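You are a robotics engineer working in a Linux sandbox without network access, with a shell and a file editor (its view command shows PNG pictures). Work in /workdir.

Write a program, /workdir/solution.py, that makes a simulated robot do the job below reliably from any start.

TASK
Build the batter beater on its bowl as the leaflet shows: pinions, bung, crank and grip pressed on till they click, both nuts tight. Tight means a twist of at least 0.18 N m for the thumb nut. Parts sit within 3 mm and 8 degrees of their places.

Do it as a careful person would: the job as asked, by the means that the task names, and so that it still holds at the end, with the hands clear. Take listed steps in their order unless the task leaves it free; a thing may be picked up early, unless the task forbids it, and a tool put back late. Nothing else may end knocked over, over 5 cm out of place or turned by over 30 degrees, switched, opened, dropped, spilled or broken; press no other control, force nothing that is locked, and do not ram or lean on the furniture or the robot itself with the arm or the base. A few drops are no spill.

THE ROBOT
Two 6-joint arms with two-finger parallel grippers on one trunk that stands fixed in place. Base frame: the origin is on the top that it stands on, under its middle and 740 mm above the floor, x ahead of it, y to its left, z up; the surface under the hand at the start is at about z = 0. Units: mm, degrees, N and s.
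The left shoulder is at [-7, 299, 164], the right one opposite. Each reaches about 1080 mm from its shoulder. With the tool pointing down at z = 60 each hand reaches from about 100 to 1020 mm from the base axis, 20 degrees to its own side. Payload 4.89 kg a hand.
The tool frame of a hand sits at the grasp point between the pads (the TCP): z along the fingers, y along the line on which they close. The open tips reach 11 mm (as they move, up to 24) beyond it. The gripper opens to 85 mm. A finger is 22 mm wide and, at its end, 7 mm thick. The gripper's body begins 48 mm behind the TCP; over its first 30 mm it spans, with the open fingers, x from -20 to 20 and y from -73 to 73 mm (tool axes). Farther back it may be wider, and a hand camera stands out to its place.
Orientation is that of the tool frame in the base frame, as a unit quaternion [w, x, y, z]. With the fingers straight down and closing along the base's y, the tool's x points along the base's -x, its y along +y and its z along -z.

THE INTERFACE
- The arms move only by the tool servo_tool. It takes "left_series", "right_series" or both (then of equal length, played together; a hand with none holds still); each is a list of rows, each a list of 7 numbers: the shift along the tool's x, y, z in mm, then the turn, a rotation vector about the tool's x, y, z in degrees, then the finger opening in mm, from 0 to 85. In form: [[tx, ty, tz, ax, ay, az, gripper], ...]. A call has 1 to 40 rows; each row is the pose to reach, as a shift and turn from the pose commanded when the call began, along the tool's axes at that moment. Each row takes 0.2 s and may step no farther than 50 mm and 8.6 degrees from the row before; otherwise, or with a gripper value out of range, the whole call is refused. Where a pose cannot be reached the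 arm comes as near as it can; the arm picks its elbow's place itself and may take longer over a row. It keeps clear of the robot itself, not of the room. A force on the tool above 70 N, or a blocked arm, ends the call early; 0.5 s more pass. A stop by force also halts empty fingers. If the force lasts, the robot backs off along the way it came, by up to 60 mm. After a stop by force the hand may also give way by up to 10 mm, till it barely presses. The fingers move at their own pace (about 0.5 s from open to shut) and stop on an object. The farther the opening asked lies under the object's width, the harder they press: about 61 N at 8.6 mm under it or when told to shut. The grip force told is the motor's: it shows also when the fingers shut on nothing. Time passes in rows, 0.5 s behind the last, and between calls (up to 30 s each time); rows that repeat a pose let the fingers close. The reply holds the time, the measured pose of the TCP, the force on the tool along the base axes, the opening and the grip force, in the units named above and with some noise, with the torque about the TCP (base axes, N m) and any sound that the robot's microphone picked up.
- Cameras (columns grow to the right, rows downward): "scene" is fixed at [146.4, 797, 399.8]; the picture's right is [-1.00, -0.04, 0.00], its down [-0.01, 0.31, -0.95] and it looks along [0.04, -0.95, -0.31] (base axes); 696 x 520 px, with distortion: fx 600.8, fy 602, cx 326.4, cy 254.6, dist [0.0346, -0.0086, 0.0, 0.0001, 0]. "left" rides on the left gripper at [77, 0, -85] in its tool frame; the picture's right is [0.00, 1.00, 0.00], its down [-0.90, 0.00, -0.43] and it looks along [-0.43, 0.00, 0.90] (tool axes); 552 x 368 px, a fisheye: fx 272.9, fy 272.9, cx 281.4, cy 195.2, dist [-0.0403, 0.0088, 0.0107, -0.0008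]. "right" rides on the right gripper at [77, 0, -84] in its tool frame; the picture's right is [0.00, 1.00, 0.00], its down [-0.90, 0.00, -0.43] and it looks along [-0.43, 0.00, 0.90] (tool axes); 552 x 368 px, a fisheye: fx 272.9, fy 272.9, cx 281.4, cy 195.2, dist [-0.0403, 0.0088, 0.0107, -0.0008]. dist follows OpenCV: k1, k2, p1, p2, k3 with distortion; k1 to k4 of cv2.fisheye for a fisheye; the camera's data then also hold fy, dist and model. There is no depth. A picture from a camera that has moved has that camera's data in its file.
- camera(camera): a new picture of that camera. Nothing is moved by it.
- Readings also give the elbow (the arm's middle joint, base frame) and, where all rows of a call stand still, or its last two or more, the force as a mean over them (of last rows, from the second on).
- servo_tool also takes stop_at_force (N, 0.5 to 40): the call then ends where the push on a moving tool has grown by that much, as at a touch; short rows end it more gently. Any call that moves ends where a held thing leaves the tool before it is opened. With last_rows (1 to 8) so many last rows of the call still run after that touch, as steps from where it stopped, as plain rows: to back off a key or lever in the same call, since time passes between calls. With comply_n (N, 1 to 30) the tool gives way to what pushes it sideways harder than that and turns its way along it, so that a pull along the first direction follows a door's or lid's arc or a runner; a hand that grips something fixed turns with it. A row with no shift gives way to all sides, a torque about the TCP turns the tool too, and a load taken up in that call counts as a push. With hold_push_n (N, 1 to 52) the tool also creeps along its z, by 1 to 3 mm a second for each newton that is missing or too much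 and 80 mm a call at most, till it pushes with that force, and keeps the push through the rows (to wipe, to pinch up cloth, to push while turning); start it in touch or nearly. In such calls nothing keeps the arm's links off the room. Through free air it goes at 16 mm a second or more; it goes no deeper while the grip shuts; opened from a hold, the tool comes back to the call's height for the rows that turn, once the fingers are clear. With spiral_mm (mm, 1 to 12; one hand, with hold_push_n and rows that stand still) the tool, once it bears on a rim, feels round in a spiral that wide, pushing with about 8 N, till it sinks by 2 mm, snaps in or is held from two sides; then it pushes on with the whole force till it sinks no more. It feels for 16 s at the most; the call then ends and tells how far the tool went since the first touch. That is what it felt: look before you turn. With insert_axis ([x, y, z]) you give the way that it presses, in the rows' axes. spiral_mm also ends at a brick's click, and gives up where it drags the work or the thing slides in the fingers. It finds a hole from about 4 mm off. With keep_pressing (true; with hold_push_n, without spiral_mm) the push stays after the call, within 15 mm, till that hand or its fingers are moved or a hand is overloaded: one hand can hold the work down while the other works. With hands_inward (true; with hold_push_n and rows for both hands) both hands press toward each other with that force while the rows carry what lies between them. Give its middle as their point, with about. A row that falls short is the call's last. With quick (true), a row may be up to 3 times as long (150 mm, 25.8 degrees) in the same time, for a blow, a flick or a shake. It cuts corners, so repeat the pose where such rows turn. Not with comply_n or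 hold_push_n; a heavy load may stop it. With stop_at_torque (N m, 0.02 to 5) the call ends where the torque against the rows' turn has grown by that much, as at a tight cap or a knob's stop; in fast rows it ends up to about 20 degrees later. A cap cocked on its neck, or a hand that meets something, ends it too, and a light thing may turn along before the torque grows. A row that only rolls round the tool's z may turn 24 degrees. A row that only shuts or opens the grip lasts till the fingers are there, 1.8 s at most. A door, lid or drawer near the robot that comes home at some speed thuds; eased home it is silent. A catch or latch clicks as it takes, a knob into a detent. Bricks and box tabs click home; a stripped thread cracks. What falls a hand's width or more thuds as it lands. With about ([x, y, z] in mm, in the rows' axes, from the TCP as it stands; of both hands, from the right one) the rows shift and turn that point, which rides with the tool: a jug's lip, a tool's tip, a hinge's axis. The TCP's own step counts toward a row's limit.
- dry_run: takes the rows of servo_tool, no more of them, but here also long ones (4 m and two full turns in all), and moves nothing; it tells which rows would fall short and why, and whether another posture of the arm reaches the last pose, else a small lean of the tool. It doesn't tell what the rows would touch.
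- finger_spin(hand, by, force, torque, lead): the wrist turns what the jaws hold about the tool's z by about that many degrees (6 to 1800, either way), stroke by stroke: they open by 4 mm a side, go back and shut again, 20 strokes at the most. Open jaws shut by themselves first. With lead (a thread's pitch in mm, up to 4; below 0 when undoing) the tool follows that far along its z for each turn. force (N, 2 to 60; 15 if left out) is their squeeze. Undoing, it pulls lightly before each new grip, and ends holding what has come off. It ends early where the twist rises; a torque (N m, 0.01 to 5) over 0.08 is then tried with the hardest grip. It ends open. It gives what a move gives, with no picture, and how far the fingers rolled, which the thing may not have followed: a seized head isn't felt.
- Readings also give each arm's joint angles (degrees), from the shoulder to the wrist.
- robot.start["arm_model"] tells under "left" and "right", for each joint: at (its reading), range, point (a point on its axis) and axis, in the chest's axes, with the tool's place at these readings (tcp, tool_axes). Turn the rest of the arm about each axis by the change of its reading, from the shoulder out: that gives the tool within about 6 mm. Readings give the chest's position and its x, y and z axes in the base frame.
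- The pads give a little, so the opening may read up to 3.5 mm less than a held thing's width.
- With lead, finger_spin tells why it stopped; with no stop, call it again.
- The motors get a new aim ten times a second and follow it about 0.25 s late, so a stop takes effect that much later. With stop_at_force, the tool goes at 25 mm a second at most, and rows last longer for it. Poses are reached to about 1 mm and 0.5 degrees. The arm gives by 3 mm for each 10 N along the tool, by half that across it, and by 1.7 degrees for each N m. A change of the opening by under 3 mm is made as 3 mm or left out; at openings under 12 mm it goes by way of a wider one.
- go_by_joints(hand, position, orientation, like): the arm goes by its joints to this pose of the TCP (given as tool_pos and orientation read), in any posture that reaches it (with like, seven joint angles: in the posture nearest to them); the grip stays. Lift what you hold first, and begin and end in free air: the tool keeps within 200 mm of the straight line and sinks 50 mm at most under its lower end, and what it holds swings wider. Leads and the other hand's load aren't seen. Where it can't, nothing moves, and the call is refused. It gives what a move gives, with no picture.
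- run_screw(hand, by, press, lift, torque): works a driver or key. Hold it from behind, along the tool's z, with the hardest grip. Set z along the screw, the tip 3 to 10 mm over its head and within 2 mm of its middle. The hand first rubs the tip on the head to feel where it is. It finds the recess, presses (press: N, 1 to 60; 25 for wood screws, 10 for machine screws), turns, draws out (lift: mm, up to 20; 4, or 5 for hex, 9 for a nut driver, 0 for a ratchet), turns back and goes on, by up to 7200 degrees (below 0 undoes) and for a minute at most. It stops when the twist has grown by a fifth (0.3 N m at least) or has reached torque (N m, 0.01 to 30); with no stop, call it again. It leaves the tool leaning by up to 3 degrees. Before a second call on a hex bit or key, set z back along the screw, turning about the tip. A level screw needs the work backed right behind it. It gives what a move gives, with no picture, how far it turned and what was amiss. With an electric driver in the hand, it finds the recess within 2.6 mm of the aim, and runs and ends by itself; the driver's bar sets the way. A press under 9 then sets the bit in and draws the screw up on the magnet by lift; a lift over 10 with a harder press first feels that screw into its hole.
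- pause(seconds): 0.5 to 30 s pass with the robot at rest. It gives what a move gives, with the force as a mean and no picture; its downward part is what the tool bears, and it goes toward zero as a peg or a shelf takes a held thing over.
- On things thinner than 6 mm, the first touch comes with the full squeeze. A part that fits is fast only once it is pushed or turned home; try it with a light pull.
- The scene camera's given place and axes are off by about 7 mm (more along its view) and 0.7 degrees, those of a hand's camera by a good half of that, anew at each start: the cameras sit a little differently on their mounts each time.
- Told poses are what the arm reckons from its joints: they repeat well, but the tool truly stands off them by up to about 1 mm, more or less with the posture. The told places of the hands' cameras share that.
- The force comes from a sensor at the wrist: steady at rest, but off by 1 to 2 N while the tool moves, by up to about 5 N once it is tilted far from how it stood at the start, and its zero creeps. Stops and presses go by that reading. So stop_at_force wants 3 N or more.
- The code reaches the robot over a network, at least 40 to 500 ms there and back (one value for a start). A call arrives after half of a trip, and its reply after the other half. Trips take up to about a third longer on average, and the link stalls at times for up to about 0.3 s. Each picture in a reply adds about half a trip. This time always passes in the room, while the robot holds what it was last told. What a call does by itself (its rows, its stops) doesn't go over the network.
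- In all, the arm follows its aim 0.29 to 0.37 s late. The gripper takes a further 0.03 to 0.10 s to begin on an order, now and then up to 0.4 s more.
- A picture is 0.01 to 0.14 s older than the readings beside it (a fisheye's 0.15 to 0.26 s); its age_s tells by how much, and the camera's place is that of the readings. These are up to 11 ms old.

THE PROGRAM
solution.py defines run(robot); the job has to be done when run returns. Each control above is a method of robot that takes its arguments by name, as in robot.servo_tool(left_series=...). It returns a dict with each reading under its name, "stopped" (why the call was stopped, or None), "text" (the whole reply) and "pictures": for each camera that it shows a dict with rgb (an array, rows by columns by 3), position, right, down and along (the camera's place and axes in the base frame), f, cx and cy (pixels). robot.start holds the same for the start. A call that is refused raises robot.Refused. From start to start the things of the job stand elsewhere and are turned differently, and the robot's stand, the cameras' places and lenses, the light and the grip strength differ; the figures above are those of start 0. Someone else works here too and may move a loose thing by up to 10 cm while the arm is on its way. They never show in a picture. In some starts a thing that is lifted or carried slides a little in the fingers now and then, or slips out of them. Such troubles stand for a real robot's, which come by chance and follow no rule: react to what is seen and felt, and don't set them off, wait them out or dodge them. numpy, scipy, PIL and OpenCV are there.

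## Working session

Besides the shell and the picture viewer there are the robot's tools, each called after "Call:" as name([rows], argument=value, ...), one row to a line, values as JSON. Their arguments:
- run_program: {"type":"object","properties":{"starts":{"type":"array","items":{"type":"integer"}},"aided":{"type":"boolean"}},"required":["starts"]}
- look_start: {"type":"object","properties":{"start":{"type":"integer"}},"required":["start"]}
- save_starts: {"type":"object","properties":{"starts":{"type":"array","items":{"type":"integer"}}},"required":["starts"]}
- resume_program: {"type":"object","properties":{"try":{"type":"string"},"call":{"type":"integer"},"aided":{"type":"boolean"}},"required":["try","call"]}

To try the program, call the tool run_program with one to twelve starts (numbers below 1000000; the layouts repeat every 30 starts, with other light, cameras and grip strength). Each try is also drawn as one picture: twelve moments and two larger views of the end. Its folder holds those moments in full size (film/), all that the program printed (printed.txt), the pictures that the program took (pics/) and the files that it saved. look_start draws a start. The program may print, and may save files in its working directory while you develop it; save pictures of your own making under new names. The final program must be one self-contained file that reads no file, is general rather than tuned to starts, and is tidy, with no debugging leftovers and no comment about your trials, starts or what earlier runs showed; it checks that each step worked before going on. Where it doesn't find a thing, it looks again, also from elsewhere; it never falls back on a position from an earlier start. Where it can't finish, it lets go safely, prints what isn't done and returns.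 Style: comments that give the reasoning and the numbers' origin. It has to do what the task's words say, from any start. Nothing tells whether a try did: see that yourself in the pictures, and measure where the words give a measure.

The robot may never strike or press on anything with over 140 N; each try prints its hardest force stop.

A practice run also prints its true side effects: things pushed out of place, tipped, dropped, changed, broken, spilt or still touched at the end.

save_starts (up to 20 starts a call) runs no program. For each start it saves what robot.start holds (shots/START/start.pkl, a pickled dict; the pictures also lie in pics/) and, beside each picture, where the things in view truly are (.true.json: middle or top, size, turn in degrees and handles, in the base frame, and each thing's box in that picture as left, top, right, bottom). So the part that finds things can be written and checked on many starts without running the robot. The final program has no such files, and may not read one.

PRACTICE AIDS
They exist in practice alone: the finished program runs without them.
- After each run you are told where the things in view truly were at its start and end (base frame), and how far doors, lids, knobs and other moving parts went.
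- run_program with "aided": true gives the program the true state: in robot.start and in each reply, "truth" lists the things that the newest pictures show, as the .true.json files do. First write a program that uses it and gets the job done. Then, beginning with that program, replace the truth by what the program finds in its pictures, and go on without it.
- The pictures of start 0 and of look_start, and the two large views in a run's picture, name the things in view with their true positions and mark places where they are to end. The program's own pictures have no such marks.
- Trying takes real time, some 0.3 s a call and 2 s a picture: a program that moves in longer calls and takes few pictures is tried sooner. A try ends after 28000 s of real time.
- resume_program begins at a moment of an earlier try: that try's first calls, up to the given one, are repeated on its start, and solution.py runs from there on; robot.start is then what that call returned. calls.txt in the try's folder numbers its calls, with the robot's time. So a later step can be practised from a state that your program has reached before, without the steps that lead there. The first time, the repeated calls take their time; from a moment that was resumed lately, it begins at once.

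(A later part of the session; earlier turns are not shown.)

```bash
cd /workdir && cat sol/shapes.py
```

```text
# ---------------------------------------------------------------- shapes of the parts

def circle(x, y, r):
    a = np.linspace(0, 2 * np.pi, int(np.clip(4 * r, 16, 120)), endpoint=False)
    return np.stack([x + r * np.cos(a), y + r * np.sin(a)], 1), np.stack([-np.sin(a), np.cos(a)], 1)


def strokes(pairs, spacing=1.5):
    """Points and directions along straight lines, given by their ends."""
    points, directions = [], []
    for a, b in np.asarray(pairs, float):
        length = np.linalg.norm(b - a)
        count = max(1, round(length / spacing))
        points += [a + (b - a) * (i + 0.5) / count for i in range(count)]
        directions += [(b - a) / length] * count
    return np.array(points), np.array(directions)


def teeth(count, first, root, tip, root_width, tip_width):
    """Outline of a gear whose teeth taper straight from root to tip; one points at the angle `first`."""
    corners = np.array([[root, -root_width / 2], [tip, -tip_width / 2], [tip, tip_width / 2], [root, root_width / 2]])
    ring = np.vstack([corners @ rigid(yaw=first + 360 * i / count)[:2, :2].T for i in range(count)])
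    return strokes(list(zip(ring, np.roll(ring, -1, 0))))


def cage(first):
    """A whisk's six wires, the first of them at this angle round the z axis."""
    profile = [(5.5, 66), (13.7, 53), (20.3, 43), (22.5, 34), (20.4, 26), (12.3, 19.3), (4, 18.2)]  # radius, height
    wires = [[(*(r * heading(angle)), z) for r, z in profile] for angle in range(first, 360, 60)]
    return strokes([pair for wire in wires for pair in zip(wire, wire[1:])], 4)


WIRE = 0.8  # radius of the whisks' wires


@dataclass(eq=False)
class Shape:
    """A rigid thing in its own frame: upright drums and bores (x, y, radius, bottom, top), and other level edges."""
    name: str
    drums: list
    bores: list = field(default_factory=list)
    lines: list = field(default_factory=list)  # ((points, directions), height)
    cores: list = field(default_factory=list)  # drums that fill the other outlines: they hide, but show no edge
    period: float = 0.0  # degrees after which it looks the same again; 0 if it is round
    faces: tuple = ()  # heights of the level edges by which it is searched for; its top, if none are given
    colour: tuple = ((-180, 180), (0, 1), (0, 1))  # ranges of hue (degrees), saturation and brightness
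    least: float = 0.5  # likeness from which it counts as seen
    falls: tuple = ()  # how else it can lie, as tilts about its y axis
    wires: tuple = (np.zeros((0, 3)),) * 2  # points and directions along wires
    lying: dict = field(default_factory=dict)  # for such a tilt, the shape to look for, if that is another

    def __post_init__(self):
        rims = [(circle(x, y, r), z) for x, y, r, *ends in self.drums + self.bores for z in ends] + self.lines
        self.points = np.vstack([np.c_[p, np.full(len(p), z)] for (p, _), z in rims])
        self.directions = np.vstack([np.c_[d, np.zeros(len(d))] for (_, d), _ in rims])
        self.solids = np.array(self.drums + self.cores, float)
        self.bottom, self.top = self.solids[:, 3].min(), max(self.solids[:, 4].max(), self.points[:, 2].max())
        self.radius = float(np.hypot(self.points[:, 0], self.points[:, 1]).max())
        self.faces = self.faces or (self.top,)
        self.tall = self.top > 40

    def lowest(self, pose):
        return apply(pose, [*self.points, *self.wires[0], (0, 0, self.bottom)])[:, 2].min()

    def stance(self, tilt):
        """Its pose on the ground at z = 0, tipped by so much."""
        return rigid(z=-self.lowest(tipped(tilt))) @ tipped(tilt)

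    def middle(self, pose):
        return apply(pose, (self.points.min(0) + self.points.max(0)) / 2)

    def edges(self, eye):
        """Points and directions of the edges that show from `eye`, with the flanks of the drums."""
        middles, along = self.wires
        aside = np.cross(along, eye - middles)
        aside *= WIRE / np.linalg.norm(aside, axis=1, keepdims=True)
        points, directions = [self.points, middles + aside, middles - aside], [self.directions, along, along]
        for x, y, r, low, high in self.drums:
            away = math.hypot(eye[0] - x, eye[1] - y)
            heights = np.arange(low + 1.5, high - 1, 2.0)
            if away > 2 * r and len(heights):
                toward, aside = math.atan2(eye[1] - y, eye[0] - x), math.acos(r / away)
                for a in (toward - aside, toward + aside):
                    points.append(np.c_[np.tile([x + r * math.cos(a), y + r * math.sin(a)], (len(heights), 1)), heights])
                    directions.append(np.tile([0, 0, 1.0], (len(heights), 1)))
        points, directions = np.vstack(points), np.vstack(directions)
        shown = ~self.hides(points, eye, -0.15)
        return points[shown], directions[shown]

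    def hides(self, points, eye, margin):
        """Which of the points lie behind this shape, grown by margin, for the eye (all in its frame)."""
        start, axes = points[:, :2] @ [1, 1j], self.solids[:, :2] @ [1, 1j]
        level, rise = complex(*eye[:2]) - start + 1e-9, eye[2] - points[:, 2] + 1e-9
        along = (axes - start[:, None]) / level[:, None]  # real part: where on its way to the eye a ray passes an axis
        ray, solid = np.nonzero(np.abs(along.imag) < (self.solids[:, 2] + margin) / np.abs(level)[:, None])
        _, _, radius, low, high = self.solids[solid].T
        first, last = np.sort(np.clip((np.stack([low + 0.02, high - 0.02]) - points[ray, 2]) / rise[ray], 0, 1), 0)
        passes = along[ray, solid]
        hit = (last > first) & (np.abs((np.clip(passes.real, first, last) - passes) * level[ray]) < radius + margin)
        ray, low, high = ray[hit], low[hit], high[hit]
        ends, blocked = start[ray] + np.stack([first[hit], last[hit]]) * level[ray], np.ones(len(ray), bool)
        for x, y, r, bottom, top in self.bores:
            blocked &= (high <= bottom) | (low >= top) | (np.abs(ends - complex(x, y)).max(0) >= r - margin)
        return np.bincount(ray[blocked], minlength=len(points)) > 0


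def round_part(name, steps, bore=None, **more):
    """A turned part from its (radius, bottom, top) steps."""
    bores = [(0, 0, bore, min(s[1] for s in steps), max(s[2] for s in steps))] if bore else []
    return Shape(name, [(0, 0, *step) for step in steps], bores, **more)


def joined(base, parts):
    """One shape from base and the (shape, pose) parts on it. Teeth only hide, since a gear may have turned."""
    drums, bores, lines, cores = list(base.drums), list(base.bores), list(base.lines), list(base.cores)
    for shape, pose in parts:
        for own, new in ((shape.drums, drums), (shape.bores, bores), (shape.cores, cores)):
            new += [(*apply(pose, [x, y, 0])[:2], r, low + pose[2, 3], high + pose[2, 3]) for x, y, r, low, high in own]
        if shape in (GEAR, PINION):
            cores.append((*pose[:2, 3], np.abs(shape.points[:, :2]).max(), pose[2, 3], pose[2, 3] + shape.faces[0]))
        else:
            turn = pose[:2, :2].T
            lines += [((points @ turn + pose[:2, 3], directions @ turn), z + pose[2, 3]) for (points, directions), z in shape.lines]
    return replace(base, drums=drums, bores=bores, lines=lines, cores=cores)


# Wide enough for a colour cast, the hand's shadow and some glare; they only tell apart parts of like outline.
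TEAL, YELLOW = ((140, 215), (0.15, 1), (0, 1)), ((32, 70), (0.3, 1), (0, 1))
RED, ORANGE, BROWN = ((-30, 12), (0.2, 1), (0, 1)), ((12, 34), (0.45, 1), (0, 1)), ((12, 36), (0.25, 1), (0, 1))
METAL, BLACK = ((-180, 180), (0, 0.4), (0.2, 1)), ((-180, 180), (0, 0.45), (0, 0.65))
SOCKETS, STUDS, FILLER, CRANK_PIN = [(0, 34), (0, -34)], [(46, 0), (-46, 0)], (-40, -33), (0, -48.3)
BOARD = 10.0  # top of the two boards that the kit lies on
HALF_CIRCLES = [(p[k], d[k]) for x in (46, -46) for p, d in [circle(x, 0, 13)] for k in [np.abs(p[:, 0]) > 46]]

# Sizes in mm, measured on the parts. Each frame is turned as the leaflet's view from above shows the part; its
# origin is under the part's axis, but the deck's is on its top face.
BOWL = Shape('bowl', [(x, y, 7.5, 6, 20) for x, y in SOCKETS], [(x, y, 3.3, 6, 20) for x, y in SOCKETS],
             lines=[(circle(0, 0, 70.5), 88), (circle(0, 0, 67.6), 88)], cores=[(0, 0, 1, 0, 6)], period=180, faces=(88,))
WHISK = round_part('whisk', [(6.4, 66, 80), (3.9, 80, 97.5), (2.9, 97.5, 107.8)], lines=[(circle(0, 0, 4.3), 19)],
                   cores=[(0, 0, 2.5, 0, 18)], faces=(19, 66, 80, 97.5, 107.8), colour=BLACK, least=0.4,
                   falls=(105, 107))
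# A fallen whisk rests on two of its wires or on one, so it is known where they all are; its foot shows, too.
WHISK.lying = {tilt: replace(WHISK, drums=WHISK.drums + [(0, 0, 2.9, 0, 16.5)], wires=cage(first)) for tilt, first in ((105, 30), (107, 0))}
# In the deck's frame, and only its top face, since its flanks mirror.
WHISK_TIP = Shape('whisk tip', [], lines=[(circle(0, 0, 2.6), 18.8)], cores=[(0, 0, 2.6, 17.8, 18.8)])
DECK = Shape('deck', [(0, 0, 73, -5.3, 0), (0, 0, 6, 0, 21)] + [(x, y, 3, 0, 43) for x, y in STUDS],
             lines=[(circle(x, y, 8), 0) for x, y in SOCKETS] + [(circle(*FILLER, 9), 0)],
             cores=[(0, 0, 1, -13.3, -5.3)], period=360, faces=(0,), colour=TEAL)
BUSH = round_part('bush', [(7, 0, 5.7), (9.8, 5.7, 14.1)], 4.8, colour=YELLOW, falls=(90, 180))
BUNG = round_part('bung', [(8.3, 0, 7.6), (12, 7.6, 16.5)], lines=[(circle(0, 0, 10.45), 18.3)], cores=[(0, 0, 10.45, 16.5, 18.3)],
                  colour=ORANGE, falls=(90, 180))
WASHER = round_part('washer', [(10.8, 0, 9.2)], 6.7, colour=METAL, falls=(90,))
GEAR = Shape('drive gear', [(0, 0, 10, 10, 16.5), (0, 0, 6, 16.5, 43), (0, 0, 4.75, 43, 56)],
             lines=[(teeth(18, 90, 18.8, 24, 4.2, 1.6), 10)], cores=[(0, 0, 21, 0, 10)], period=20, faces=(10,),
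             colour=METAL, least=0.33, falls=(113,))
# Seen edge on, the outline of its teeth would match any straight line.
GEAR.lying = {113: replace(GEAR, lines=[], bores=[(0, 0, 6.3, 0, 9)], cores=[(0, 0, 22, 0, 10)])}
PINION = Shape('pinion', [], [(0, 0, 3.25, 0, 10.2)], lines=[(teeth(10, 0, 9.25, 13.6, 2.1, 1), 10.2)],
               cores=[(0, 0, 11, 0, 10.2)], period=36, colour=YELLOW, least=0.3)
POST = round_part('post', [(7.9, 0, 27.3)], 3.6, colour=BLACK, falls=(90,))
BRIDGE = Shape('bridge', [], [(x, y, 3.3, 0, 9) for x, y in STUDS] + [(0, 0, 6.2, 0, 9)],
               lines=[(line, z) for z in (0, 9) for line in HALF_CIRCLES + [strokes([[(-46, y), (46, y)] for y in (13, -13)])]],
               cores=[(x, 0, 13, 0, 9) for x in np.linspace(-46, 46, 24)], period=180, colour=TEAL)
NUT = round_part('thumb nut', [(8, 0, 5), (12.65, 5, 14)], 3.3, colour=RED, falls=(90, 180))
CRANK = Shape('crank', [(0, 0, 9.8, 0, 14), (*CRANK_PIN, 9, 0, 9), (*CRANK_PIN, 2.8, 9, 23.8)], [(0, 0, 4.8, 0, 14)],
              lines=[(strokes([[(x, -9), (x, -41)] for x in (6.75, -6.75)]), z) for z in (2, 9)],
              cores=[(0, y, 6.75, 2, 9) for y in np.linspace(-14, -42, 10)], period=360, faces=(9, 14), colour=BLACK,
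              falls=(90, -90))
GRIP = Shape('grip', [(0, 0, 9.7, 0, 15.4)], lines=[(circle(0, 0, r), z) for r, z in ((11.6, 29), (7, 33.3))],
             cores=[(0, 0, *step) for step in ((9.5, 15.4, 19), (10.2, 19, 23), (11.2, 23, 29), (7, 29, 33.3))],
             faces=(0, 29), colour=BROWN, least=0.4, falls=(86,))
```

```bash
cd /workdir && cat sol/vision.py
```

```text
# ---------------------------------------------------------------- seeing

FINGER_TIP = 24.0  # how far the tips reach beyond the TCP when they are no more than 25 mm apart


def faint(colours):
    """Slope (levels per pixel) under which an edge counts for little: that of the boards' grain, 4 % of the light."""
    return 0.04 * (colours.mean(-1) + 30)


def tip_reach(gap):
    """The tips draw back on an arc as they open, to 11 mm at 85 mm."""
    return float(np.interp(gap, [25, 38, 45, 60, 85], [FINGER_TIP, 22.2, 21.2, 18.5, 11]))


class View:
    """A picture of a hand's fisheye camera. `mount` is shared by all its pictures: true pose = told pose @ mount."""

    def __init__(self, picture, mount, tool, gap):
        self.picture, self.mount, self.tool, self.gap = picture, mount, tool, gap
        self.rgb = cv2.GaussianBlur(picture['rgb'].astype(np.float32), (0, 0), 0.6)
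        u, _, v = np.linalg.svd(np.stack([picture[axis] for axis in ('right', 'down', 'along')], 1))
        self.told = np.eye(4)
        self.told[:3, :3], self.told[:3, 3] = u @ v, picture['position']

    @property
    def frame(self):
        return self.told @ self.mount

    def project(self, points, frame=None):
        frame = self.frame if frame is None else frame
        x, y, z = np.moveaxis((points - frame[:3, 3]) @ frame[:3, :3], -1, 0)
        off_axis = np.hypot(x, y)
        angle = np.arctan2(off_axis, z)
        scale = angle * np.polyval([*self.picture['dist'][::-1], 1], angle ** 2) / np.maximum(off_axis, 1e-9)
        return np.stack([self.picture['cx'] + self.picture['f'] * x * scale, self.picture['cy'] + self.picture['fy'] * y * scale], -1)

    def sample(self, pixels):
        """Colours at an array of rows by columns by (u, v)."""
        return cv2.remap(self.rgb, pixels.astype(np.float32), None, cv2.INTER_CUBIC, borderMode=cv2.BORDER_REPLICATE)

    def shows(self, points):
        """Which points are inside the picture's bright circle and not behind the gripper."""
        u, v = np.moveaxis(self.project(points), -1, 0)
        rows, columns = self.rgb.shape[:2]
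        shown = (u > 4) & (u < columns - 5) & (v > 4) & (v < rows - 5)
        shown &= np.hypot(u - self.picture['cx'], v - self.picture['cy']) < 0.97 * self.picture['f']
        back = np.linalg.inv(self.tool)
        eye, local = apply(back, self.frame[:3, 3]), apply(back, points)
        for x in (11.5, 0, -11.5):  # front, middle and back of the 22 mm wide fingers
            at = eye + (local - eye) * np.clip((eye[0] - x) / np.maximum(eye[0] - local[..., :1], 1e-6), 0, 1)
            behind_tip = tip_reach(self.gap) + 1 - at[..., 2]
            outward = np.abs(at[..., 1]) - self.gap / 2
            thick = np.interp(behind_tip, [0, 20, 21, 37, 38], [9, 9, 16, 16, 70])  # finger, knuckle, linkage
            shown &= ~((at[..., 0] < 11.6) & (behind_tip > 0) & (((outward > -1) & (outward < thick)) | (at[..., 2] < -40)))
        return shown

    def edges(self, shape, pose, others=()):
        """The shape's edges in this picture: points in its frame, their pixels and unit normals there."""
        eye = self.frame[:3, 3]
        local, directions = shape.edges(apply(np.linalg.inv(pose), eye))
        points = apply(pose, local)
        shown = self.shows(points)
        for other, place in others:
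            back = np.linalg.inv(place)
            shown &= ~other.hides(apply(back, points), apply(back, eye), 0.5)
        pixels = self.project(points[shown])
        along = self.project(apply(pose, local[shown] + directions[shown])) - pixels
        along /= np.linalg.norm(along, axis=1, keepdims=True) + 1e-9
        return local[shown], pixels, along[:, ::-1] * [1, -1]

    def nearest_edges(self, pixels, normals, reach):
        """How far along each normal the best colour edge within reach (pixels) lies, and a weight for it."""
        steps = np.arange(-reach - 1, reach + 1.01, 0.5)
        line = pixels[:, None] + steps[:, None] * normals[:, None]
        aside = (normals[:, ::-1] * [1, -1])[:, None]
        profile = sum(self.sample(line + k * aside) for k in (-0.8, 0, 0.8)) / 3
        slope, steps = np.linalg.norm(profile[:, 2:] - profile[:, :-2], axis=2), steps[1:-1]
        before, middle, after = slope[:, :-2], slope[:, 1:-1], slope[:, 2:]
        merit = ((middle >= before) & (middle >= after)) * np.sqrt(middle) * np.exp(-(steps[1:-1] / reach) ** 2)
        best = np.arange(len(pixels)), merit.argmax(1)
        between = 0.5 * (before[best] - after[best]) / np.minimum(before[best] - 2 * middle[best] + after[best], -1e-6)
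        weight = (merit[best] > 0) * middle[best] ** 2 / (middle[best] ** 2 + (1.5 * faint(profile.mean(1))) ** 2)
        return steps[1:-1][best[1]] + 0.5 * np.clip(between, -1, 1), weight

    def agreement(self, pixels, normals):
        """Per edge point: near 1 where the picture has an edge that runs the same way, about 0 by chance."""
        aside = normals[:, ::-1] * [1, -1]
        a, b, c, d = np.moveaxis(self.sample(pixels[:, None] + 0.5 * np.stack([normals, -normals, aside, -aside], 1)), 1, 0)
        across, along = ((a - b) ** 2).sum(1), ((c - d) ** 2).sum(1)
        return (across - along) / (across + along + faint((a + b) / 2) ** 2)


def likeness(shape, pose, views, others=()):
    """Mean agreement of the shape's edges with the pictures; a handful of points alone can't make it high."""
    total, count = 0.0, 10
    for view in views:
        _, pixels, normals = view.edges(shape, pose, others)
        if len(pixels):
            total, count = total + view.agreement(pixels, normals).sum(), count + len(pixels)
    return total / count


def least_likeness(shape, pose, views, others=()):
    """The likeness of those edges that run the way in which it is least. A board's side matches only one way."""
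    ways = np.array([heading(angle) for angle in range(0, 180, 15)])
    total, count = 0.0, 10
    for view in views:
        _, pixels, normals = view.edges(shape, pose, others)
        if len(pixels):
            weights = (normals @ ways.T) ** 4
            total, count = total + view.agreement(pixels, normals) @ weights, count + weights.sum(0)
    return np.min(total / count)


def fit(shape, pose, views, slack, reach=2.5, others=(), about=None, mount_slack=(0,) * 6):
    """The pose at which the shape's edges lie best on those in the pictures.

    slack is the error to expect in the given pose (mm along the axes of the frame `about`, by default its own, then
    degrees about them; 0 holds a value), reach the error in pixels. With mount_slack, the error to expect in the
    camera's told place, its mount is fitted too, and changed in place.
    """
    about = pose if about is None else about
    within = np.linalg.inv(about) @ pose
    prior = np.array([*slack, *mount_slack], float)
    free = np.flatnonzero(prior)
    values = np.r_[np.zeros(6), untwist(views[0].mount)]
    for window in [w for w in (12, 8, 5, 3.5) if w <= reach] + [min(reach, 2.5), 1.5, 1.5, 1.0]:
        found = []
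        for view in views:
            local, pixels, normals = view.edges(shape, about @ twist(values[:6]) @ within, others)
            if len(pixels):
                offsets, weights = view.nearest_edges(pixels, normals, window)
                found.append((view, local, pixels + offsets[:, None] * normals, normals, weights))
        if not found:
            break

        def misses(v):
            place, mount = about @ twist(v[:6]) @ within, twist(v[6:])
            return np.concatenate([((view.project(apply(place, local), view.told @ mount) - seen) * normals).sum(1)
                                   for view, local, seen, normals, _ in found])

        miss = misses(values)
        slopes = np.stack([(misses(values + 0.01 * np.eye(12)[i]) - miss) / 0.01 for i in free], 1)
        strength, step = np.concatenate([item[4] for item in found]), np.zeros(len(free))
        for _ in range(5):
            # Cauchy weights shut out edges of other things; a pixel's error is taken as 0.5, as neighbours err alike.
            weight = strength / (1 + ((miss + slopes @ step) / (0.3 * window)) ** 2) / 0.5 ** 2
            step = -np.linalg.solve(slopes.T @ (weight[:, None] * slopes) + np.diag(prior[free] ** -2),
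                                    slopes.T @ (weight * miss) + values[free] / prior[free] ** 2)
        values[free] += step
        if any(mount_slack):
            views[0].mount[:] = twist(values[6:])
    return about @ twist(values[:6]) @ within


def level_edges(views, z, xs, ys):
    """The edges of the level plane at z as complex numbers of twice their angle, so that dark on light and light
    on dark add up. Only what truly lies at this height falls on the same place in pictures from different sides."""
    plane = np.stack([*np.meshgrid(xs, ys), np.full((len(ys), len(xs)), z)], -1)
    total, count = 0, 0
    for view in views:
        flat, shown = view.sample(view.project(plane)), view.shows(plane)
        dy, dx = np.gradient(flat, axis=(0, 1))
        xx, yy, xy = (dx * dx).sum(2), (dy * dy).sum(2), (dx * dy).sum(2)
        total, count = total + shown * (xx - yy + 2j * xy) / (xx + yy + faint(flat) ** 2), count + shown
    return (total / np.maximum(count, 1)).astype(np.complex64)


def turns(shape):
    """Yaws through the shape's period, so close that its farthest point moves by 3 mm (172 = 3 mm x 180 / pi)."""
    return np.linspace(0, shape.period, max(1, round(shape.period * shape.radius / 172)), endpoint=False)


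def stencil(cells, directions, size):
    """Spectrum of a pattern of edges, whose places and directions are complex numbers."""
    pattern = np.zeros(size, np.complex64)
    np.add.at(pattern, (np.rint(cells.imag).astype(int), np.rint(cells.real).astype(int)), (1j * directions) ** 2)
    return fft.fft2(pattern).conj()


def best_matches(spectrum_at, yaws, area, pad, count):
    """(match, x, y, yaw) at the peaks within the area (x0, x1, y0, y1). spectrum_at(xs, ys, size) gives a function
    of the yaw, which gives the spectrum of the match on that grid."""
    xs, ys = (np.arange(math.floor(low) - pad, high + pad) for low, high in (area[:2], area[2:]))
    size = [fft.next_fast_len(len(v)) for v in (ys, xs)]
    spectrum, best, best_yaw = spectrum_at(xs, ys, size), np.full(size, -np.inf), np.zeros(size)
    for yaw in yaws:
        match = fft.ifft2(spectrum(yaw)).real
        best_yaw[match > best] = yaw
        best = np.maximum(best, match)
    best, peaks = best[pad:len(ys) - pad, pad:len(xs) - pad].copy(), []
    for _ in range(count):
        row, column = np.unravel_index(best.argmax(), best.shape)
        if best[row, column] > 0:
            peaks.append((best[row, column], xs[pad + column], ys[pad + row], best_yaw[pad + row, pad + column]))
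        cv2.circle(best, (int(column), int(row)), 3, 0.0, -1)
    return peaks


def candidates(shape, views, z, area, count):
    """Upright poses at height z where the edges of the shape's faces match best."""
    points, directions = shape.points[:, :2] @ [1, 1j], shape.directions[:, :2] @ [1, 1j]

    def spectrum_at(xs, ys, size):
        faces = [(shape.points[:, 2] == face, fft.fft2(level_edges(views, z + face, xs, ys), size)) for face in shape.faces]
        return lambda yaw: sum(seen * stencil(points[on] * turn, directions[on] * turn, size)
                               for on, seen in faces for turn in [complex(*heading(yaw))])

    return [rigid(x, y, z, yaw) for _, x, y, yaw in best_matches(spectrum_at, turns(shape), area, math.ceil(shape.radius) + 2, count)]


def cast(eye, points, z):
    """Where the points fall on the level plane at z, seen from the eye; as complex numbers."""
    return (eye + (points - eye) * (z - eye[2]) / (points[:, 2:] - eye[2]))[:, :2] @ [1, 1j]


def fallen_candidates(shape, view, stance, area, count):
    """Where the shape's outline in this stance, turned any way, matches best. The outline changes with the side that
    it is seen from, so the area is searched in tiles of 60 mm."""
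    middle = apply(stance, shape.points).mean(0)
    stance, eye, peaks = rigid(*-middle[:2]) @ stance, view.frame[:3, 3], []
    span = np.linalg.norm(apply(stance, shape.points) - [0, 0, middle[2]], axis=1).max()
    yaws = np.linspace(0, 360, 1 if tilt_of(stance) == 180 else max(18, round(1.5 * span)), endpoint=False)
    for x, y in itertools.product(np.arange(area[0] + 30, area[1] + 29, 60), np.arange(area[2] + 30, area[3] + 29, 60)):
        def outline(yaw, size):
            pose = rigid(x, y, 0, yaw) @ stance
            local, directions = shape.edges(apply(np.linalg.inv(pose), eye))
            cells, ahead = (cast(eye, apply(pose, points), middle[2]) for points in (local, local + directions))
            return stencil(cells - complex(x, y), ahead - cells, size) / (np.abs(ahead - cells) ** 2).sum()

        def spectrum_at(xs, ys, size):
            seen = fft.fft2(level_edges([view], middle[2], xs, ys), size)
            return lambda yaw: seen * outline(yaw, size)

        peaks += best_matches(spectrum_at, yaws, around(rigid(x, y), 30), math.ceil(1.5 * span) + 2, 3)
    return [rigid(x, y, 0, yaw) @ stance for _, x, y, yaw in sorted(peaks, reverse=True)[:count]]


def has_colour(shape, pose, views):
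    """Whether the shape's broad faces have its colour in one of the pictures (in another they may glare)."""
    broad = shape.solids[shape.solids[:, 2] > 0.7 * shape.solids[:, 2].max()]
    points = apply(pose, [(x + 0.75 * r * c, y + 0.75 * r * s, top) for x, y, r, _, top in broad
                          for c, s in map(heading, range(0, 360, 30))])
    (hue_low, hue_high), *others = shape.colour
    for view in views:
        colours = view.sample(view.project(points)[None])[0][view.shows(points)]
        if len(colours):
            hue, *rest = cv2.cvtColor(np.clip(np.median(colours, 0)[None, None] / 255, 0, 1), cv2.COLOR_RGB2HSV)[0, 0]
            if (hue - hue_low) % 360 <= hue_high - hue_low and all(low <= v <= high for v, (low, high) in zip(rest, others)):
                return True
    return False


def distinct(shape, views, poses, others, least):
    """(likeness, pose) of those poses that are like enough and of the right colour, the best first and each place once."""
    found = sorted(((likeness(shape, pose, views, others), pose) for pose in poses), key=lambda item: -item[0])
    found = [(score, pose) for score, pose in found if score > least and has_colour(shape, pose, views)]
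    return [(score, pose) for i, (score, pose) in enumerate(found) if all(overlap(shape, pose, shape, p) < 0 for _, p in found[:i])]


def find(shape, views, heights, area, others=(), count=8, least=None):
    """Wherever the shape is seen upright with its bottom at one of the heights."""
    poses = []
    for z in heights:
        for pose in candidates(shape, views, z - shape.bottom, area, count):
            if shape.period and shape.radius > 70:  # a rim alone doesn't tell the turn
                pose = max((pose @ rigid(yaw=yaw) for yaw in turns(shape)), key=lambda p: likeness(shape, p, views, others))
            poses.append(fit(shape, pose, views, (1.5, 1.5, 0, 0, 0, 3 * bool(shape.period)), 3.5, others))
    return distinct(shape, views, poses, others, least or shape.least)


def fit_fallen(shape, pose, views, reach=3.5, others=()):
    return fit(shape, pose, views, (2, 2, 0, 0, 0, 6), reach, others, about=rigid(*shape.middle(pose)))


def fit_propped(shape, pose, views, others=()):
    """A fallen whisk is so long that one end often lies on a board and the other beside it, at a slope of its own."""
    tip = pose @ rigid(z=shape.top)
    poses = [fit(shape, tip @ tipped(more) @ rigid(z=-shape.top), views, (2, 2, 3, 0, 2, 5), 3.5, others, tip @ tipped(-tilt_of(pose)))
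             for more in (-8, -4, 0, 4, 8)]
    return max(poses, key=lambda p: likeness(shape, p, views, others))


def find_fallen(shape, views, heights, area, others=(), count=16):
    """Wherever the shape is seen on its side or its head, on one of the heights."""
    found = []
    for tilt in shape.falls:
        model = shape.lying.get(tilt, shape)
        poses = [fit_fallen(model, pose, views, 3.5, others) for z, view in itertools.product(heights, views)
                 for pose in fallen_candidates(model, view, rigid(z=z) @ shape.stance(tilt), area, count)]
        if shape is WHISK:
            poses = [fit_propped(model, pose, views, others) for _, pose in distinct(model, views, poses, others, 0.18)[:4]]
        # Rims that are seen edge on show poorly, so the likeness is lower than that of a standing part.
        found += distinct(model, views, [pose for pose in poses if least_likeness(model, pose, views, others) > 0.15], others, 0.3)
    return sorted(found, key=lambda item: -item[0])


def overlap(shape, pose, other, place):
    """Above zero if two parts are too near for both to be there. Side by side, their drums' axes are 14 mm apart."""
    own, others = (apply(p, np.c_[s.solids[:, :2], s.solids[:, 3:].mean(1)])[:, :2] for s, p in ((shape, pose), (other, place)))
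    return 12 - np.linalg.norm(own[:, None] - others, axis=2).min()


def around(pose, reach):
    x, y = pose[:2, 3]
    return x - reach, x + reach, y - reach, y + reach
```

```bash
cd /workdir && sed -n 1,400p sol/task.py
```

```text
# ---------------------------------------------------------------- the leaflet

@dataclass
class Step:
    """Putting one part on. Places and heights are in the frame of the work: the bowl's, from step 4 the deck's."""
    shape: Shape
    place: tuple
    entry: float  # height of the part's origin at which it begins to go on
    seat: float  # and at which it sits
    width: float  # of the part where the jaws take it
    tips: float  # height of the fingertips over its origin
    yaw: float = -90.0  # of the hand, chosen so that the fingers pass what is on the deck by then
    click: tuple = None  # to press it home: finger opening, shift away from the deck's middle, height of its top face


DECK_HEIGHT = 93.5  # the 88 mm bowl and the deck's plate
NUT_PITCH, NUT_TRAVEL = 1.0, 6.0  # M6 studs; the nut goes 6 mm from the thread's start to the bridge
TIGHT = 0.18  # N m, as the task says
STROKE_START, STROKE_END = -55, -222  # the yaws between which the left wrist turns freely over the deck

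ON_BOWL = [*(Step(WHISK, xy, 20, 4.5, 12.8, 67, 90) for xy in SOCKETS),
           Step(DECK, (0, 0), 125.5, DECK_HEIGHT, 12.1, 2, 180)]
ON_DECK = [*(Step(BUSH, xy, 19, -5.5, 19, 7.5) for xy in SOCKETS),
           Step(BUNG, FILLER, 0, -7, 23.5, 9, click=(0, 0, 18.3)),
           Step(WASHER, (0, 0), 21, 0, 21, 1.5, -125),
           Step(GEAR, (0, 0), 21, 8.7, 12.1, 20),
           *(Step(PINION, xy, 19, 8.5, 28, 2, click=(12, 3, 10.2)) for xy in SOCKETS),
           *(Step(POST, xy, 44.5, 0, 15.3, 10, -180) for xy in STUDS),
           Step(BRIDGE, (0, 0), 64.7, 27, 26, 1.5, -180),
           *(Step(NUT, xy, 44.5, 41.5, 25.2, 4) for xy in STUDS),
           Step(CRANK, (0, 0), 64.7, 52.5, 19.2, 2, click=(12, 0, 14)),
           Step(GRIP, CRANK_PIN, 76.3, 61, 23.6, 14, click=(0, 0, 33.3))]


# ---------------------------------------------------------------- the hands

SETTLE = 2  # rows of rest before a picture: the arm lags by 0.37 s and the picture by 0.26 s at most


class Setback(Exception):
    """This attempt at a step failed; another may work."""


class Slipped(Setback):
    """The part has left the jaws."""


def persist(attempts, action, *arguments):
    for left in reversed(range(attempts)):
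        try:
            return action(*arguments)
        except Setback as setback:
            if not left:
                raise Trouble(setback) from None
            print(f'Trying again: {setback}.')


def raised(pose, by):
    return rigid(z=by) @ pose


def upright(pose, z):
    return rigid(*pose[:2, 3], z, yaw_of(pose))


def off_leaflet(points):
    """Distance to where the leaflet may be. It stands to the right, its foot 300 mm or more ahead, and leans back by 35 degrees."""
    x, y, z = points.T
    return np.max([0.82 * (300 - x) + 0.57 * z, y - 20, z - 265], 0)


def clearance(tool, gap, things, load=()):
    """Least level distance, up to 3 mm, from the things to a hand that comes straight down to this pose with the
    points of its load. It counts for less the deeper the hand gets into where the leaflet may be."""
    tip = tip_reach(gap)
    corners = [(11, gap / 2, tip), (11, gap / 2 + 9, tip), (11, gap / 2 + 16, tip - 20), (11, gap / 2 + 32, tip - 40),
               (20, 45, -48), (20, 73, -48), (38, 45, -80), (38, 38, -120), (38, 38, -160)]  # finger, linkage, body, wrist
    camera = [(x, y, -65) for x in (50, 75, 100) for y in (-20, 0, 20)]
    points = apply(tool, [*((k * x, side * y, z) for x, y, z in corners for k in (-1, 0, 1) for side in (-1, 1)), *camera, *load])
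    least = min(3, 3 + off_leaflet(points).min() / 25, apply(tool, camera)[:, 2].min() - BOARD - 5)
    for shape, pose in things:
        local = apply(np.linalg.inv(pose), points)[:, None]
        radii = shape.solids[:, 2] + 3 * (shape in (GEAR, PINION))  # with their teeth
        gaps = np.linalg.norm(local[..., :2] - shape.solids[:, :2], axis=2) - radii
        least = min(least, np.where(local[..., 2] < shape.solids[:, 4] + 2, gaps, np.inf).min())
    return least


def rescue_grips(step, tilt):
    """Ways to hold a stray part: the tool frame in its frame, its width between the jaws, and its tilt when let go.

    The first ones tip a fallen part a quarter turn about the line on which the jaws close, with the fingertips'
    corners 1.5 mm over the ground before and after. Let go 15 degrees short, it falls into its new stance by itself;
    only a whisk needs its stand. The other grips just serve to move it. Tall parts are taken by the shaft."""
    shape, side, after = step.shape, np.sign(tilt), 90 * (tilt == 180)
    stance, foot = shape.stance(tilt), step.tips if shape.tall else 1.5
    _, y, z = shape.points[shape.points[:, 2] > foot + 3].T
    spot, width, length = np.array([0, (y.min() + y.max()) / 2, 0]), np.ptp(y), z[np.abs(y) < 11].max()
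    floors = {angle: 1.5 - shape.stance(angle)[2, 3] for angle in (tilt, after)} | {0: foot}
    grips = []
    # The fingers' lean after the turn, and the camera's side. Only a steep grip reaches down to the crank's thin end,
    # or to the collar of a part that stands on its head.
    for angle, camera in ([(55, 1), (50, -1)] * (shape is not CRANK and not after) + [(75, 1)]) * bool(tilt):
        grip = tipped(-after - angle * side) @ tool_frame([0, 0, 0, 90 + 90 * side * camera, 0, 0])
        ups = np.array([tipped(each)[2, :3] for each in (tilt, after)])
        heights = [floors[tilt], floors[after]] + 11 * np.abs(ups @ grip[:3, 0])
        spot = grip[:3, 3] = np.linalg.solve([*ups, (0, 1, 0)], [*heights, spot[1]])
        grips.append((grip, width, after + 15 * side * (shape is not WHISK)))
    holds = [(apply(stance, spot)[:2], yaw, width) for yaw in (0, 180)]
    holds += [((side * length / 2, 0), yaw, length) for yaw in (90, 270) if 0 < abs(tilt) < 180 and not shape.tall]
    for lean, (xy, yaw, width) in itertools.product((0, 15, 30), holds):
        # Leaning, the tips' lower corner is kept as high as before, and brought nearer to the part's middle.
        tips = [*(xy - 0.25 * lean * heading(yaw)), floors[tilt] + stance[2, 3] + 0.19 * lean, yaw, -lean, 0]
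        grips.append((np.linalg.inv(stance) @ tool_frame(tips), width, tilt))
    return [(grip @ rigid(z=-tip_reach(width)), width, release) for grip, width, release in grips]


class Hand(Arm):
    """An arm with its camera and with what it holds."""

    def __init__(self, robot, hand):
        super().__init__(robot, hand)
        self.side = 1 if hand == 'left' else -1
        self.yaw = -90.0 * self.side  # the middle of this wrist's range when it is over the kit
        self.mount = np.eye(4)
        self.load = None  # the Step of the part in the jaws
        self.held, self.origin = np.eye(4), None  # its pose in the tool frame, and where it was taken

    def pose_of(self, frame):
        return tool_pose(frame, self.yaw)

    def wrist_room(self, pose, things):
        """Least distance from the wrist's joints and the forearm's end, taken as balls of 58 mm, to the boards, the
        leaflet and the things. The force sensor feels nothing that they touch. The lengths are those of arm_model."""
        tool = tool_frame(pose)
        centre = apply(tool, [0, 0, -242])
        x, y = centre[:2] - (60, 420 * self.side)
        across = np.r_[heading(math.degrees(math.atan2(y, x) + self.side * math.asin(134 / max(math.hypot(x, y), 134))) + 90), 0]
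        link = np.cross(tool[:3, 2], across)
        joint = centre - 100 * link / np.linalg.norm(link)
        balls = np.array([centre, joint, joint + 127 * self.side * across])
        rooms = [np.maximum(np.linalg.norm(balls[:, :2] - place[:2, 3], axis=1) - shape.radius, balls[:, 2] - place[2, 3] - shape.top)
                 for shape, place in things]
        return np.min([balls[:, 2] - BOARD, off_leaflet(balls), *rooms]) - 58

    def loads(self):
        return [(self.load.shape, self.frame @ self.held)] if self.load else []

    def hang(self):
        """How far the lowest of fingers and load is under the TCP."""
        return max([FINGER_TIP] + [self.pose[2] - shape.lowest(pose) for shape, pose in self.loads()])

    def view(self):
        return View(self.robot.camera(camera=self.hand)['pictures'][self.hand], self.mount, self.frame, self.gap)

    def look(self, *way, **options):
        self.move(*way, rest=SETTLE, **options)
        return self.view()

    def move(self, *way, **options):
        went = super().move(*way, **options)
        if self.load and self.gap < self.load.width - 5:
            name, self.load = self.load.shape.name, None
            raise Slipped(f'the {name} slipped out')
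        return went

    def let_go(self):
        """Take the push off, so that the arm doesn't spring forward; then open the jaws and draw them clear."""
        self.load, (x, y, z) = None, self.aim[:3]
        eased = [[x, y, self.pose[2] + 0.3]] * 3 if self.push() else []
        self.move(*eased, self.gap + 8, [x, y, max(z, self.pose[2]) + 15], step=8)

    def parking_way(self):
        """From over the bowl to behind the own shoulder, where the other arm can reach across."""
        return [[x, y * self.side, z, self.yaw, 0, 0] for x, y, z in ((170, 110, 480), (100, 120, 620), (-20, 170, 680), (-130, 240, 680))]


# ---------------------------------------------------------------- the job

# Where a camera is held, in turn, to look for things: over the left board, the right board, and the top between them.
LEFT_BOARD, RIGHT_BOARD, MIDDLE = (130, 215), (130, -215), (190, 0)
BARE = [(400, 160, 0), (400, 300, 0), (340, 60, 0)]  # on the top ahead of the boards, where a hand has room to lean
BOWL_ROOM = 163.0  # x of the bowl from which the deck and the hand clear the camera mast, whose bracket ends at x = 73
WHOLE_BOWL = round_part('bowl', [(73, 0, DECK_HEIGHT)])


class Job:
    def __init__(self, robot):
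        self.left, self.right = Hand(robot, 'left'), Hand(robot, 'right')
        self.base, self.work = BOWL, None  # what parts are put on, and its pose
        self.built = []  # (shape, pose in the frame of the work)
        self.loose = []  # (shape, pose) as last seen
        self.fell = {}  # the kinds of part that may no longer stand upright, and where to look for them
        self.stands = []  # the places from which whisks were taken
        self.barred = []  # the hand's goals on the way to which it got stuck
        self.missed = []  # (shape, pose) of finds that a closer look didn't bear out
        self.to_do = ON_BOWL + ON_DECK
        self.screwed = 0.0  # how far the present nut has been run down

    # ---- getting about

    def top(self):
        """The height of the tallest thing: at first the whisks on their board."""
        tops = [self.work[2, 3] + pose[2, 3] + shape.top for shape, pose in self.built]
        return max(tops + [BOARD + WHISK.top if self.base is BOWL else DECK_HEIGHT + DECK.top])

    def route(self, hand, goal):
        """Waypoints up, across 25 mm over everything, and down to the goal."""
        high = max(self.top() + 25 + hand.hang(), goal[2])
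        up = [[*hand.aim[:2], high]] if hand.aim[2] < high - 1 else []
        return up + [[*goal[:2], high, *goal[3:]]] + [goal] * int(goal[2] < high - 1)

    def look_at(self, hand, xy, z, yaw=None, **options):
        """A picture with the camera, which sits 77 mm beside the TCP, nearly over xy."""
        yaw = hand.yaw if yaw is None else yaw
        return hand.look(*self.route(hand, [*(np.add(xy, 50 * heading(yaw))), z, yaw, 0, 0]), **options)

    # ---- finding things

    def calibrate(self, hand, deck):
        """Find how the camera sits, from pictures of the deck. Turning the hand shows the camera's shift, shifting
        it the camera's turn. The first turn is small; each picture then tells where to look in the next."""
        views = []
        for turn, height, shift in ((1, 150, (0, 0)), (1.25, 110, (0, 0)), (1.6, 150, (60, 0)), (2, 100, (0, 0)),
                                    (2, 150, (0, -60)), (2.35, 125, (40, 20))):
            views.append(self.look_at(hand, deck[:2, 3] + shift, deck[2, 3] + height, hand.yaw * turn, opening=60))
            for _ in range(2):
                deck = fit(DECK, deck, views, (5, 5, 0, 0, 0, 5), 12, mount_slack=(4, 4, 6, 0.6, 0.6, 0.6))
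        scores = [likeness(DECK, deck, [view]) for view in views]
        if min(scores) < max(DECK.least, 0.8 * max(scores)):
            hand.mount[:] = np.eye(4)
            return None
        return deck

    def prepare_camera(self, hand, height, sights):
        # The camera may sit a centimetre nearer or farther than told, and the deck then looks higher or lower.
        heights = height + np.arange(-12, 13, 6)
        for xy in sights * 2:
            view = self.look_at(hand, xy, height + 210, opening=60)
            for _, deck in find(DECK, [view], heights, around(rigid(*xy), 160), count=1)[:1]:
                deck = self.calibrate(hand, upright(deck, height - DECK.bottom))
                if deck is not None:
                    return deck
        raise Trouble('the deck was not found')

    def sightings(self, search, shape, views, xy, reach):
        """(likeness, pose) of such parts beside the work; of a kind that may have fallen also on it."""
        work, middle = [(self.model(), self.work)], rigid(*xy)
        seen = [item for item in search(shape, views, (BOARD, 0), around(middle, reach), work) if apart(item[1], self.work) > 50]
        if shape in self.fell and self.base is DECK and apart(middle, self.work) < reach + 60:
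            seen += search(shape, views, [DECK_HEIGHT], around(self.work, 60), work)
        return seen

    def is_free(self, shape, pose):
        """Whether no other part is known to be there, and this one hasn't twice been missed there."""
        return (all(overlap(shape, pose, *other) < 0 for other in self.loose + self.parts_on())
                and sum(kind is shape and overlap(shape, pose, kind, place) > 0 for kind, place in self.missed) < 2)

    def survey(self, hand, xy, wanted):
        """List the parts that are still to go on, looking round xy from three places. If none of the wanted kind
        stands there, it is looked for on its side or its head."""
        views = [self.look_at(hand, np.add(xy, offset), 215, opening=60) for offset in ((55, 15), (-45, 15), (0, -40))]
        kinds = {step.shape for step in self.to_do if (step in ON_BOWL) == (self.base is BOWL)}
        seen = [(score, shape, pose) for shape in kinds for score, pose in self.sightings(find, shape, views, xy, 190)]
        # Where two finds overlap, the likelier one stands; the grip is wood on wood and looks a little like anything.
        self.loose = []
        for _, shape, pose in sorted(seen, key=lambda item: (item[1] is GRIP, -item[0])):
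            room = sum(step.shape is shape for step in self.to_do) - sum(kind is shape for kind, _ in self.loose)
            if room and self.is_free(shape, pose):
                self.loose.append((shape, pose))
        if wanted in self.fell and all(kind is not wanted for kind, _ in self.loose):
            seen = sorted(self.sightings(find_fallen, wanted, views, xy, 150), key=lambda item: -item[0])
            self.loose += [(wanted, pose) for _, pose in seen if self.is_free(wanted, pose)][:1]

    def inspect(self, hand, shape, pose):
        """The pose of a part that may have fallen, if it is there. From afar its stances look much alike, and so do
        the board and the top under it; from near by and from three sides they don't."""
        (x, y, z), views = shape.middle(pose), []
        for turn in (0.65, 1.5, 2.35):
            way = self.choose_way(hand, [(tool_frame([x, y, z + over, hand.yaw * turn, 0, 0]),) for over in (85, 130, 175)], 85, least=2)
            if way:
                views.append(hand.look(*self.route(hand, hand.pose_of(way[0])), opening=85))
        if not views:
            return pose
        # On its head a part shows all the edges that it shows on its foot, and more, so it wins a near tie.
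        seen = [(score * weight, place) for search, weight in ((find, 0.92), (find_fallen, 1))
                for score, place in self.sightings(search, shape, views, (x, y), 30) if self.is_free(shape, place)]
        if seen:
            return max(seen, key=lambda item: item[0])[1]
        self.missed += [(shape, pose)] * 2
        return None

    def locate(self, hand, shape):
        """Take such a part off the list of the loose ones; if there is none, its board and the top are searched."""
        board = np.array(LEFT_BOARD if shape in (WHISK, DECK, BRIDGE) else RIGHT_BOARD)
        for xy in [None, self.fell.get(shape, board), board + (40, 0), MIDDLE, board * (1.8, 0.6), board * (1.6, 1.4), board * (1, -1)]:
            if xy is not None:
                self.survey(hand, xy, shape)
            for pose in [pose for kind, pose in self.loose if kind is shape]:
                self.loose = [item for item in self.loose if item[1] is not pose]
                if shape in self.fell and (tilt_of(pose) or (shape.falls and not shape.tall)):
                    pose = self.inspect(hand, shape, pose)
                if pose is not None:
                    return pose
            if xy is not None:
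                self.fell.setdefault(shape, board)
        raise Trouble(f'no {shape.name} was found')

    def model(self):
        return joined(DECK, self.built) if self.base is DECK else BOWL

    def parts_on(self):
        return [(shape, self.work @ pose) for shape, pose in self.built]

    def refit_work(self, hand, view, pose):
        """Take the pose of the work from this picture, if it shows it near the given one."""
        model, others = self.model(), hand.loads()
        pose = fit(model, upright(pose, DECK_HEIGHT * (self.base is DECK)), [view], (3, 3, 0.3, 0, 0, 1), 5, others)
        pose = max((pose @ rigid(yaw=yaw) for yaw in np.arange(-15, 16, 1.5)), key=lambda p: likeness(model, p, [view], others))
        pose = fit(model, pose, [view], (1, 1, 0.5, 0.1, 0.1, 1), 2.5, others)
        if likeness(model, pose, [view], others) < model.least:
            return False
        # The bowl looks the same when turned half round; it keeps the yaw that is nearer to the last.
        yaw = 0 if self.work is None else yaw_of(self.work)
        self.work = pose @ rigid(yaw=180 * (self.base is BOWL and abs(wrap(yaw_of(pose) - yaw)) > 90))
        return True

    def search_work(self, hand, view, xy):
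        model = self.model()
        seen = find(model, [view], [DECK_HEIGHT * (self.base is DECK) + model.bottom], around(rigid(*xy), 150), hand.loads(), 2)
        return any(self.refit_work(hand, view, pose) for _, pose in seen)

    def find_work(self, hand):
        """Search for the bowl, with what is on it, from high over the middle and then from either side."""
        for offset in ((0, 0), (0, 70), (0, -70), (70, 0)):
            xy = np.add(MIDDLE, offset)
            if self.search_work(hand, self.look_at(hand, xy, self.top() + 70 + hand.hang()), xy):
                return
        raise Trouble('the bowl was not found')

    def see_work(self, hand, view, tolerance=4):
        """Bring the pose of the work up to date. False if it has moved, so that the hand isn't where it should be."""
        before = self.work
        if not (self.refit_work(hand, view, before) or self.search_work(hand, view, before[:2, 3])):
            self.find_work(hand)
            return False
        return apart(before, self.work) < tolerance and abs(wrap(yaw_of(before) - yaw_of(self.work))) < tolerance

    def whisk_lean(self, hand, view, socket):
        """How far a whisk's tip stands from the axis of its socket, in the frame of the work."""
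        pose = self.work @ rigid(*socket, DECK_HEIGHT * (self.base is BOWL))
        face = [(*(1.6 * heading(a)), WHISK_TIP.top) for a in range(0, 360, 30)]

        def merit(tip):
            # The shoulder below has much the same outline, but only the tip is plain grey within it.
            colours = view.sample(view.project(apply(tip, face))[None])
            return likeness(WHISK_TIP, tip, [view], hand.loads()) - 2 * colours.std() / (colours.mean() + 10)

        tip = max((pose @ rigid(*sunflower(i, 0.33)) for i in range(350)), key=merit)
        return (np.linalg.inv(pose) @ fit(WHISK_TIP, tip, [view], (0.5, 0.5, 0, 0, 0, 0), 1.5, hand.loads()))[:2, 3]

    def turned_part(self, hand, view, shape, span, slack):
        """The pose on the work of a built part that may have turned on its shaft by up to span degrees."""
        pose, others = self.work @ next(pose for kind, pose in self.built if kind is shape), hand.loads()
        pose = max((pose @ rigid(yaw=yaw) for yaw in np.arange(-span, span, 1.5)), key=lambda p: likeness(shape, p, [view], others))
        return np.linalg.inv(self.work) @ fit(shape, pose, [view], slack, others=others)

    # ---- taking a part

    def grasp_frame(self, step, pose, yaw, pitch):
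        """The tool frame that has the fingertips round the part, at the allowed yaw that is nearest to the given one."""
        if step.shape.period:
            yaw += wrap(yaw_of(pose) + step.yaw - yaw, step.shape.period)
        return tool_frame([*pose[:2, 3], pose[2, 3] + step.tips, yaw, pitch, 0]) @ rigid(z=-FINGER_TIP)

    def obstacles(self):
        return [*self.loose, (WHOLE_BOWL, upright(self.work, 0)), (self.model(), self.work), *self.parts_on()]

    def choose_way(self, hand, ways, opening, load=(), least=-2):
        """Of these (tool frame, ...) the one that clears the neighbours best and that the arm reaches, if any."""
        things = self.obstacles()
        for room, way in sorted(((clearance(way[0], opening, things, load), way) for way in ways), key=lambda item: -item[0]):
            goal = hand.pose_of(way[0])
            if room > least and all(np.abs(goal - other).max() > 4 for other in self.barred):
                route = self.route(hand, goal)
                if all(hand.wrist_room(pose, things) > 0 for pose in hand.path(route, 40, 15)) and hand.reaches(*route):
                    return way
        return None

    def reach_down(self, hand, goal):
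        if not hand.move(goal + [0, 0, 60, 0, 0, 0], goal, step=5, rest=SETTLE, stop_at_force=5):
            self.barred.append(goal)
            raise Setback('the fingers met something on their way down')

    def shut_on(self, hand, step, pose, goal):
        centring = [goal] * 3 if np.linalg.norm(goal[:3] - hand.pose[:3]) > 0.8 else []
        hand.move(*centring, 0)
        if abs(hand.gap - step.width) > 3:
```

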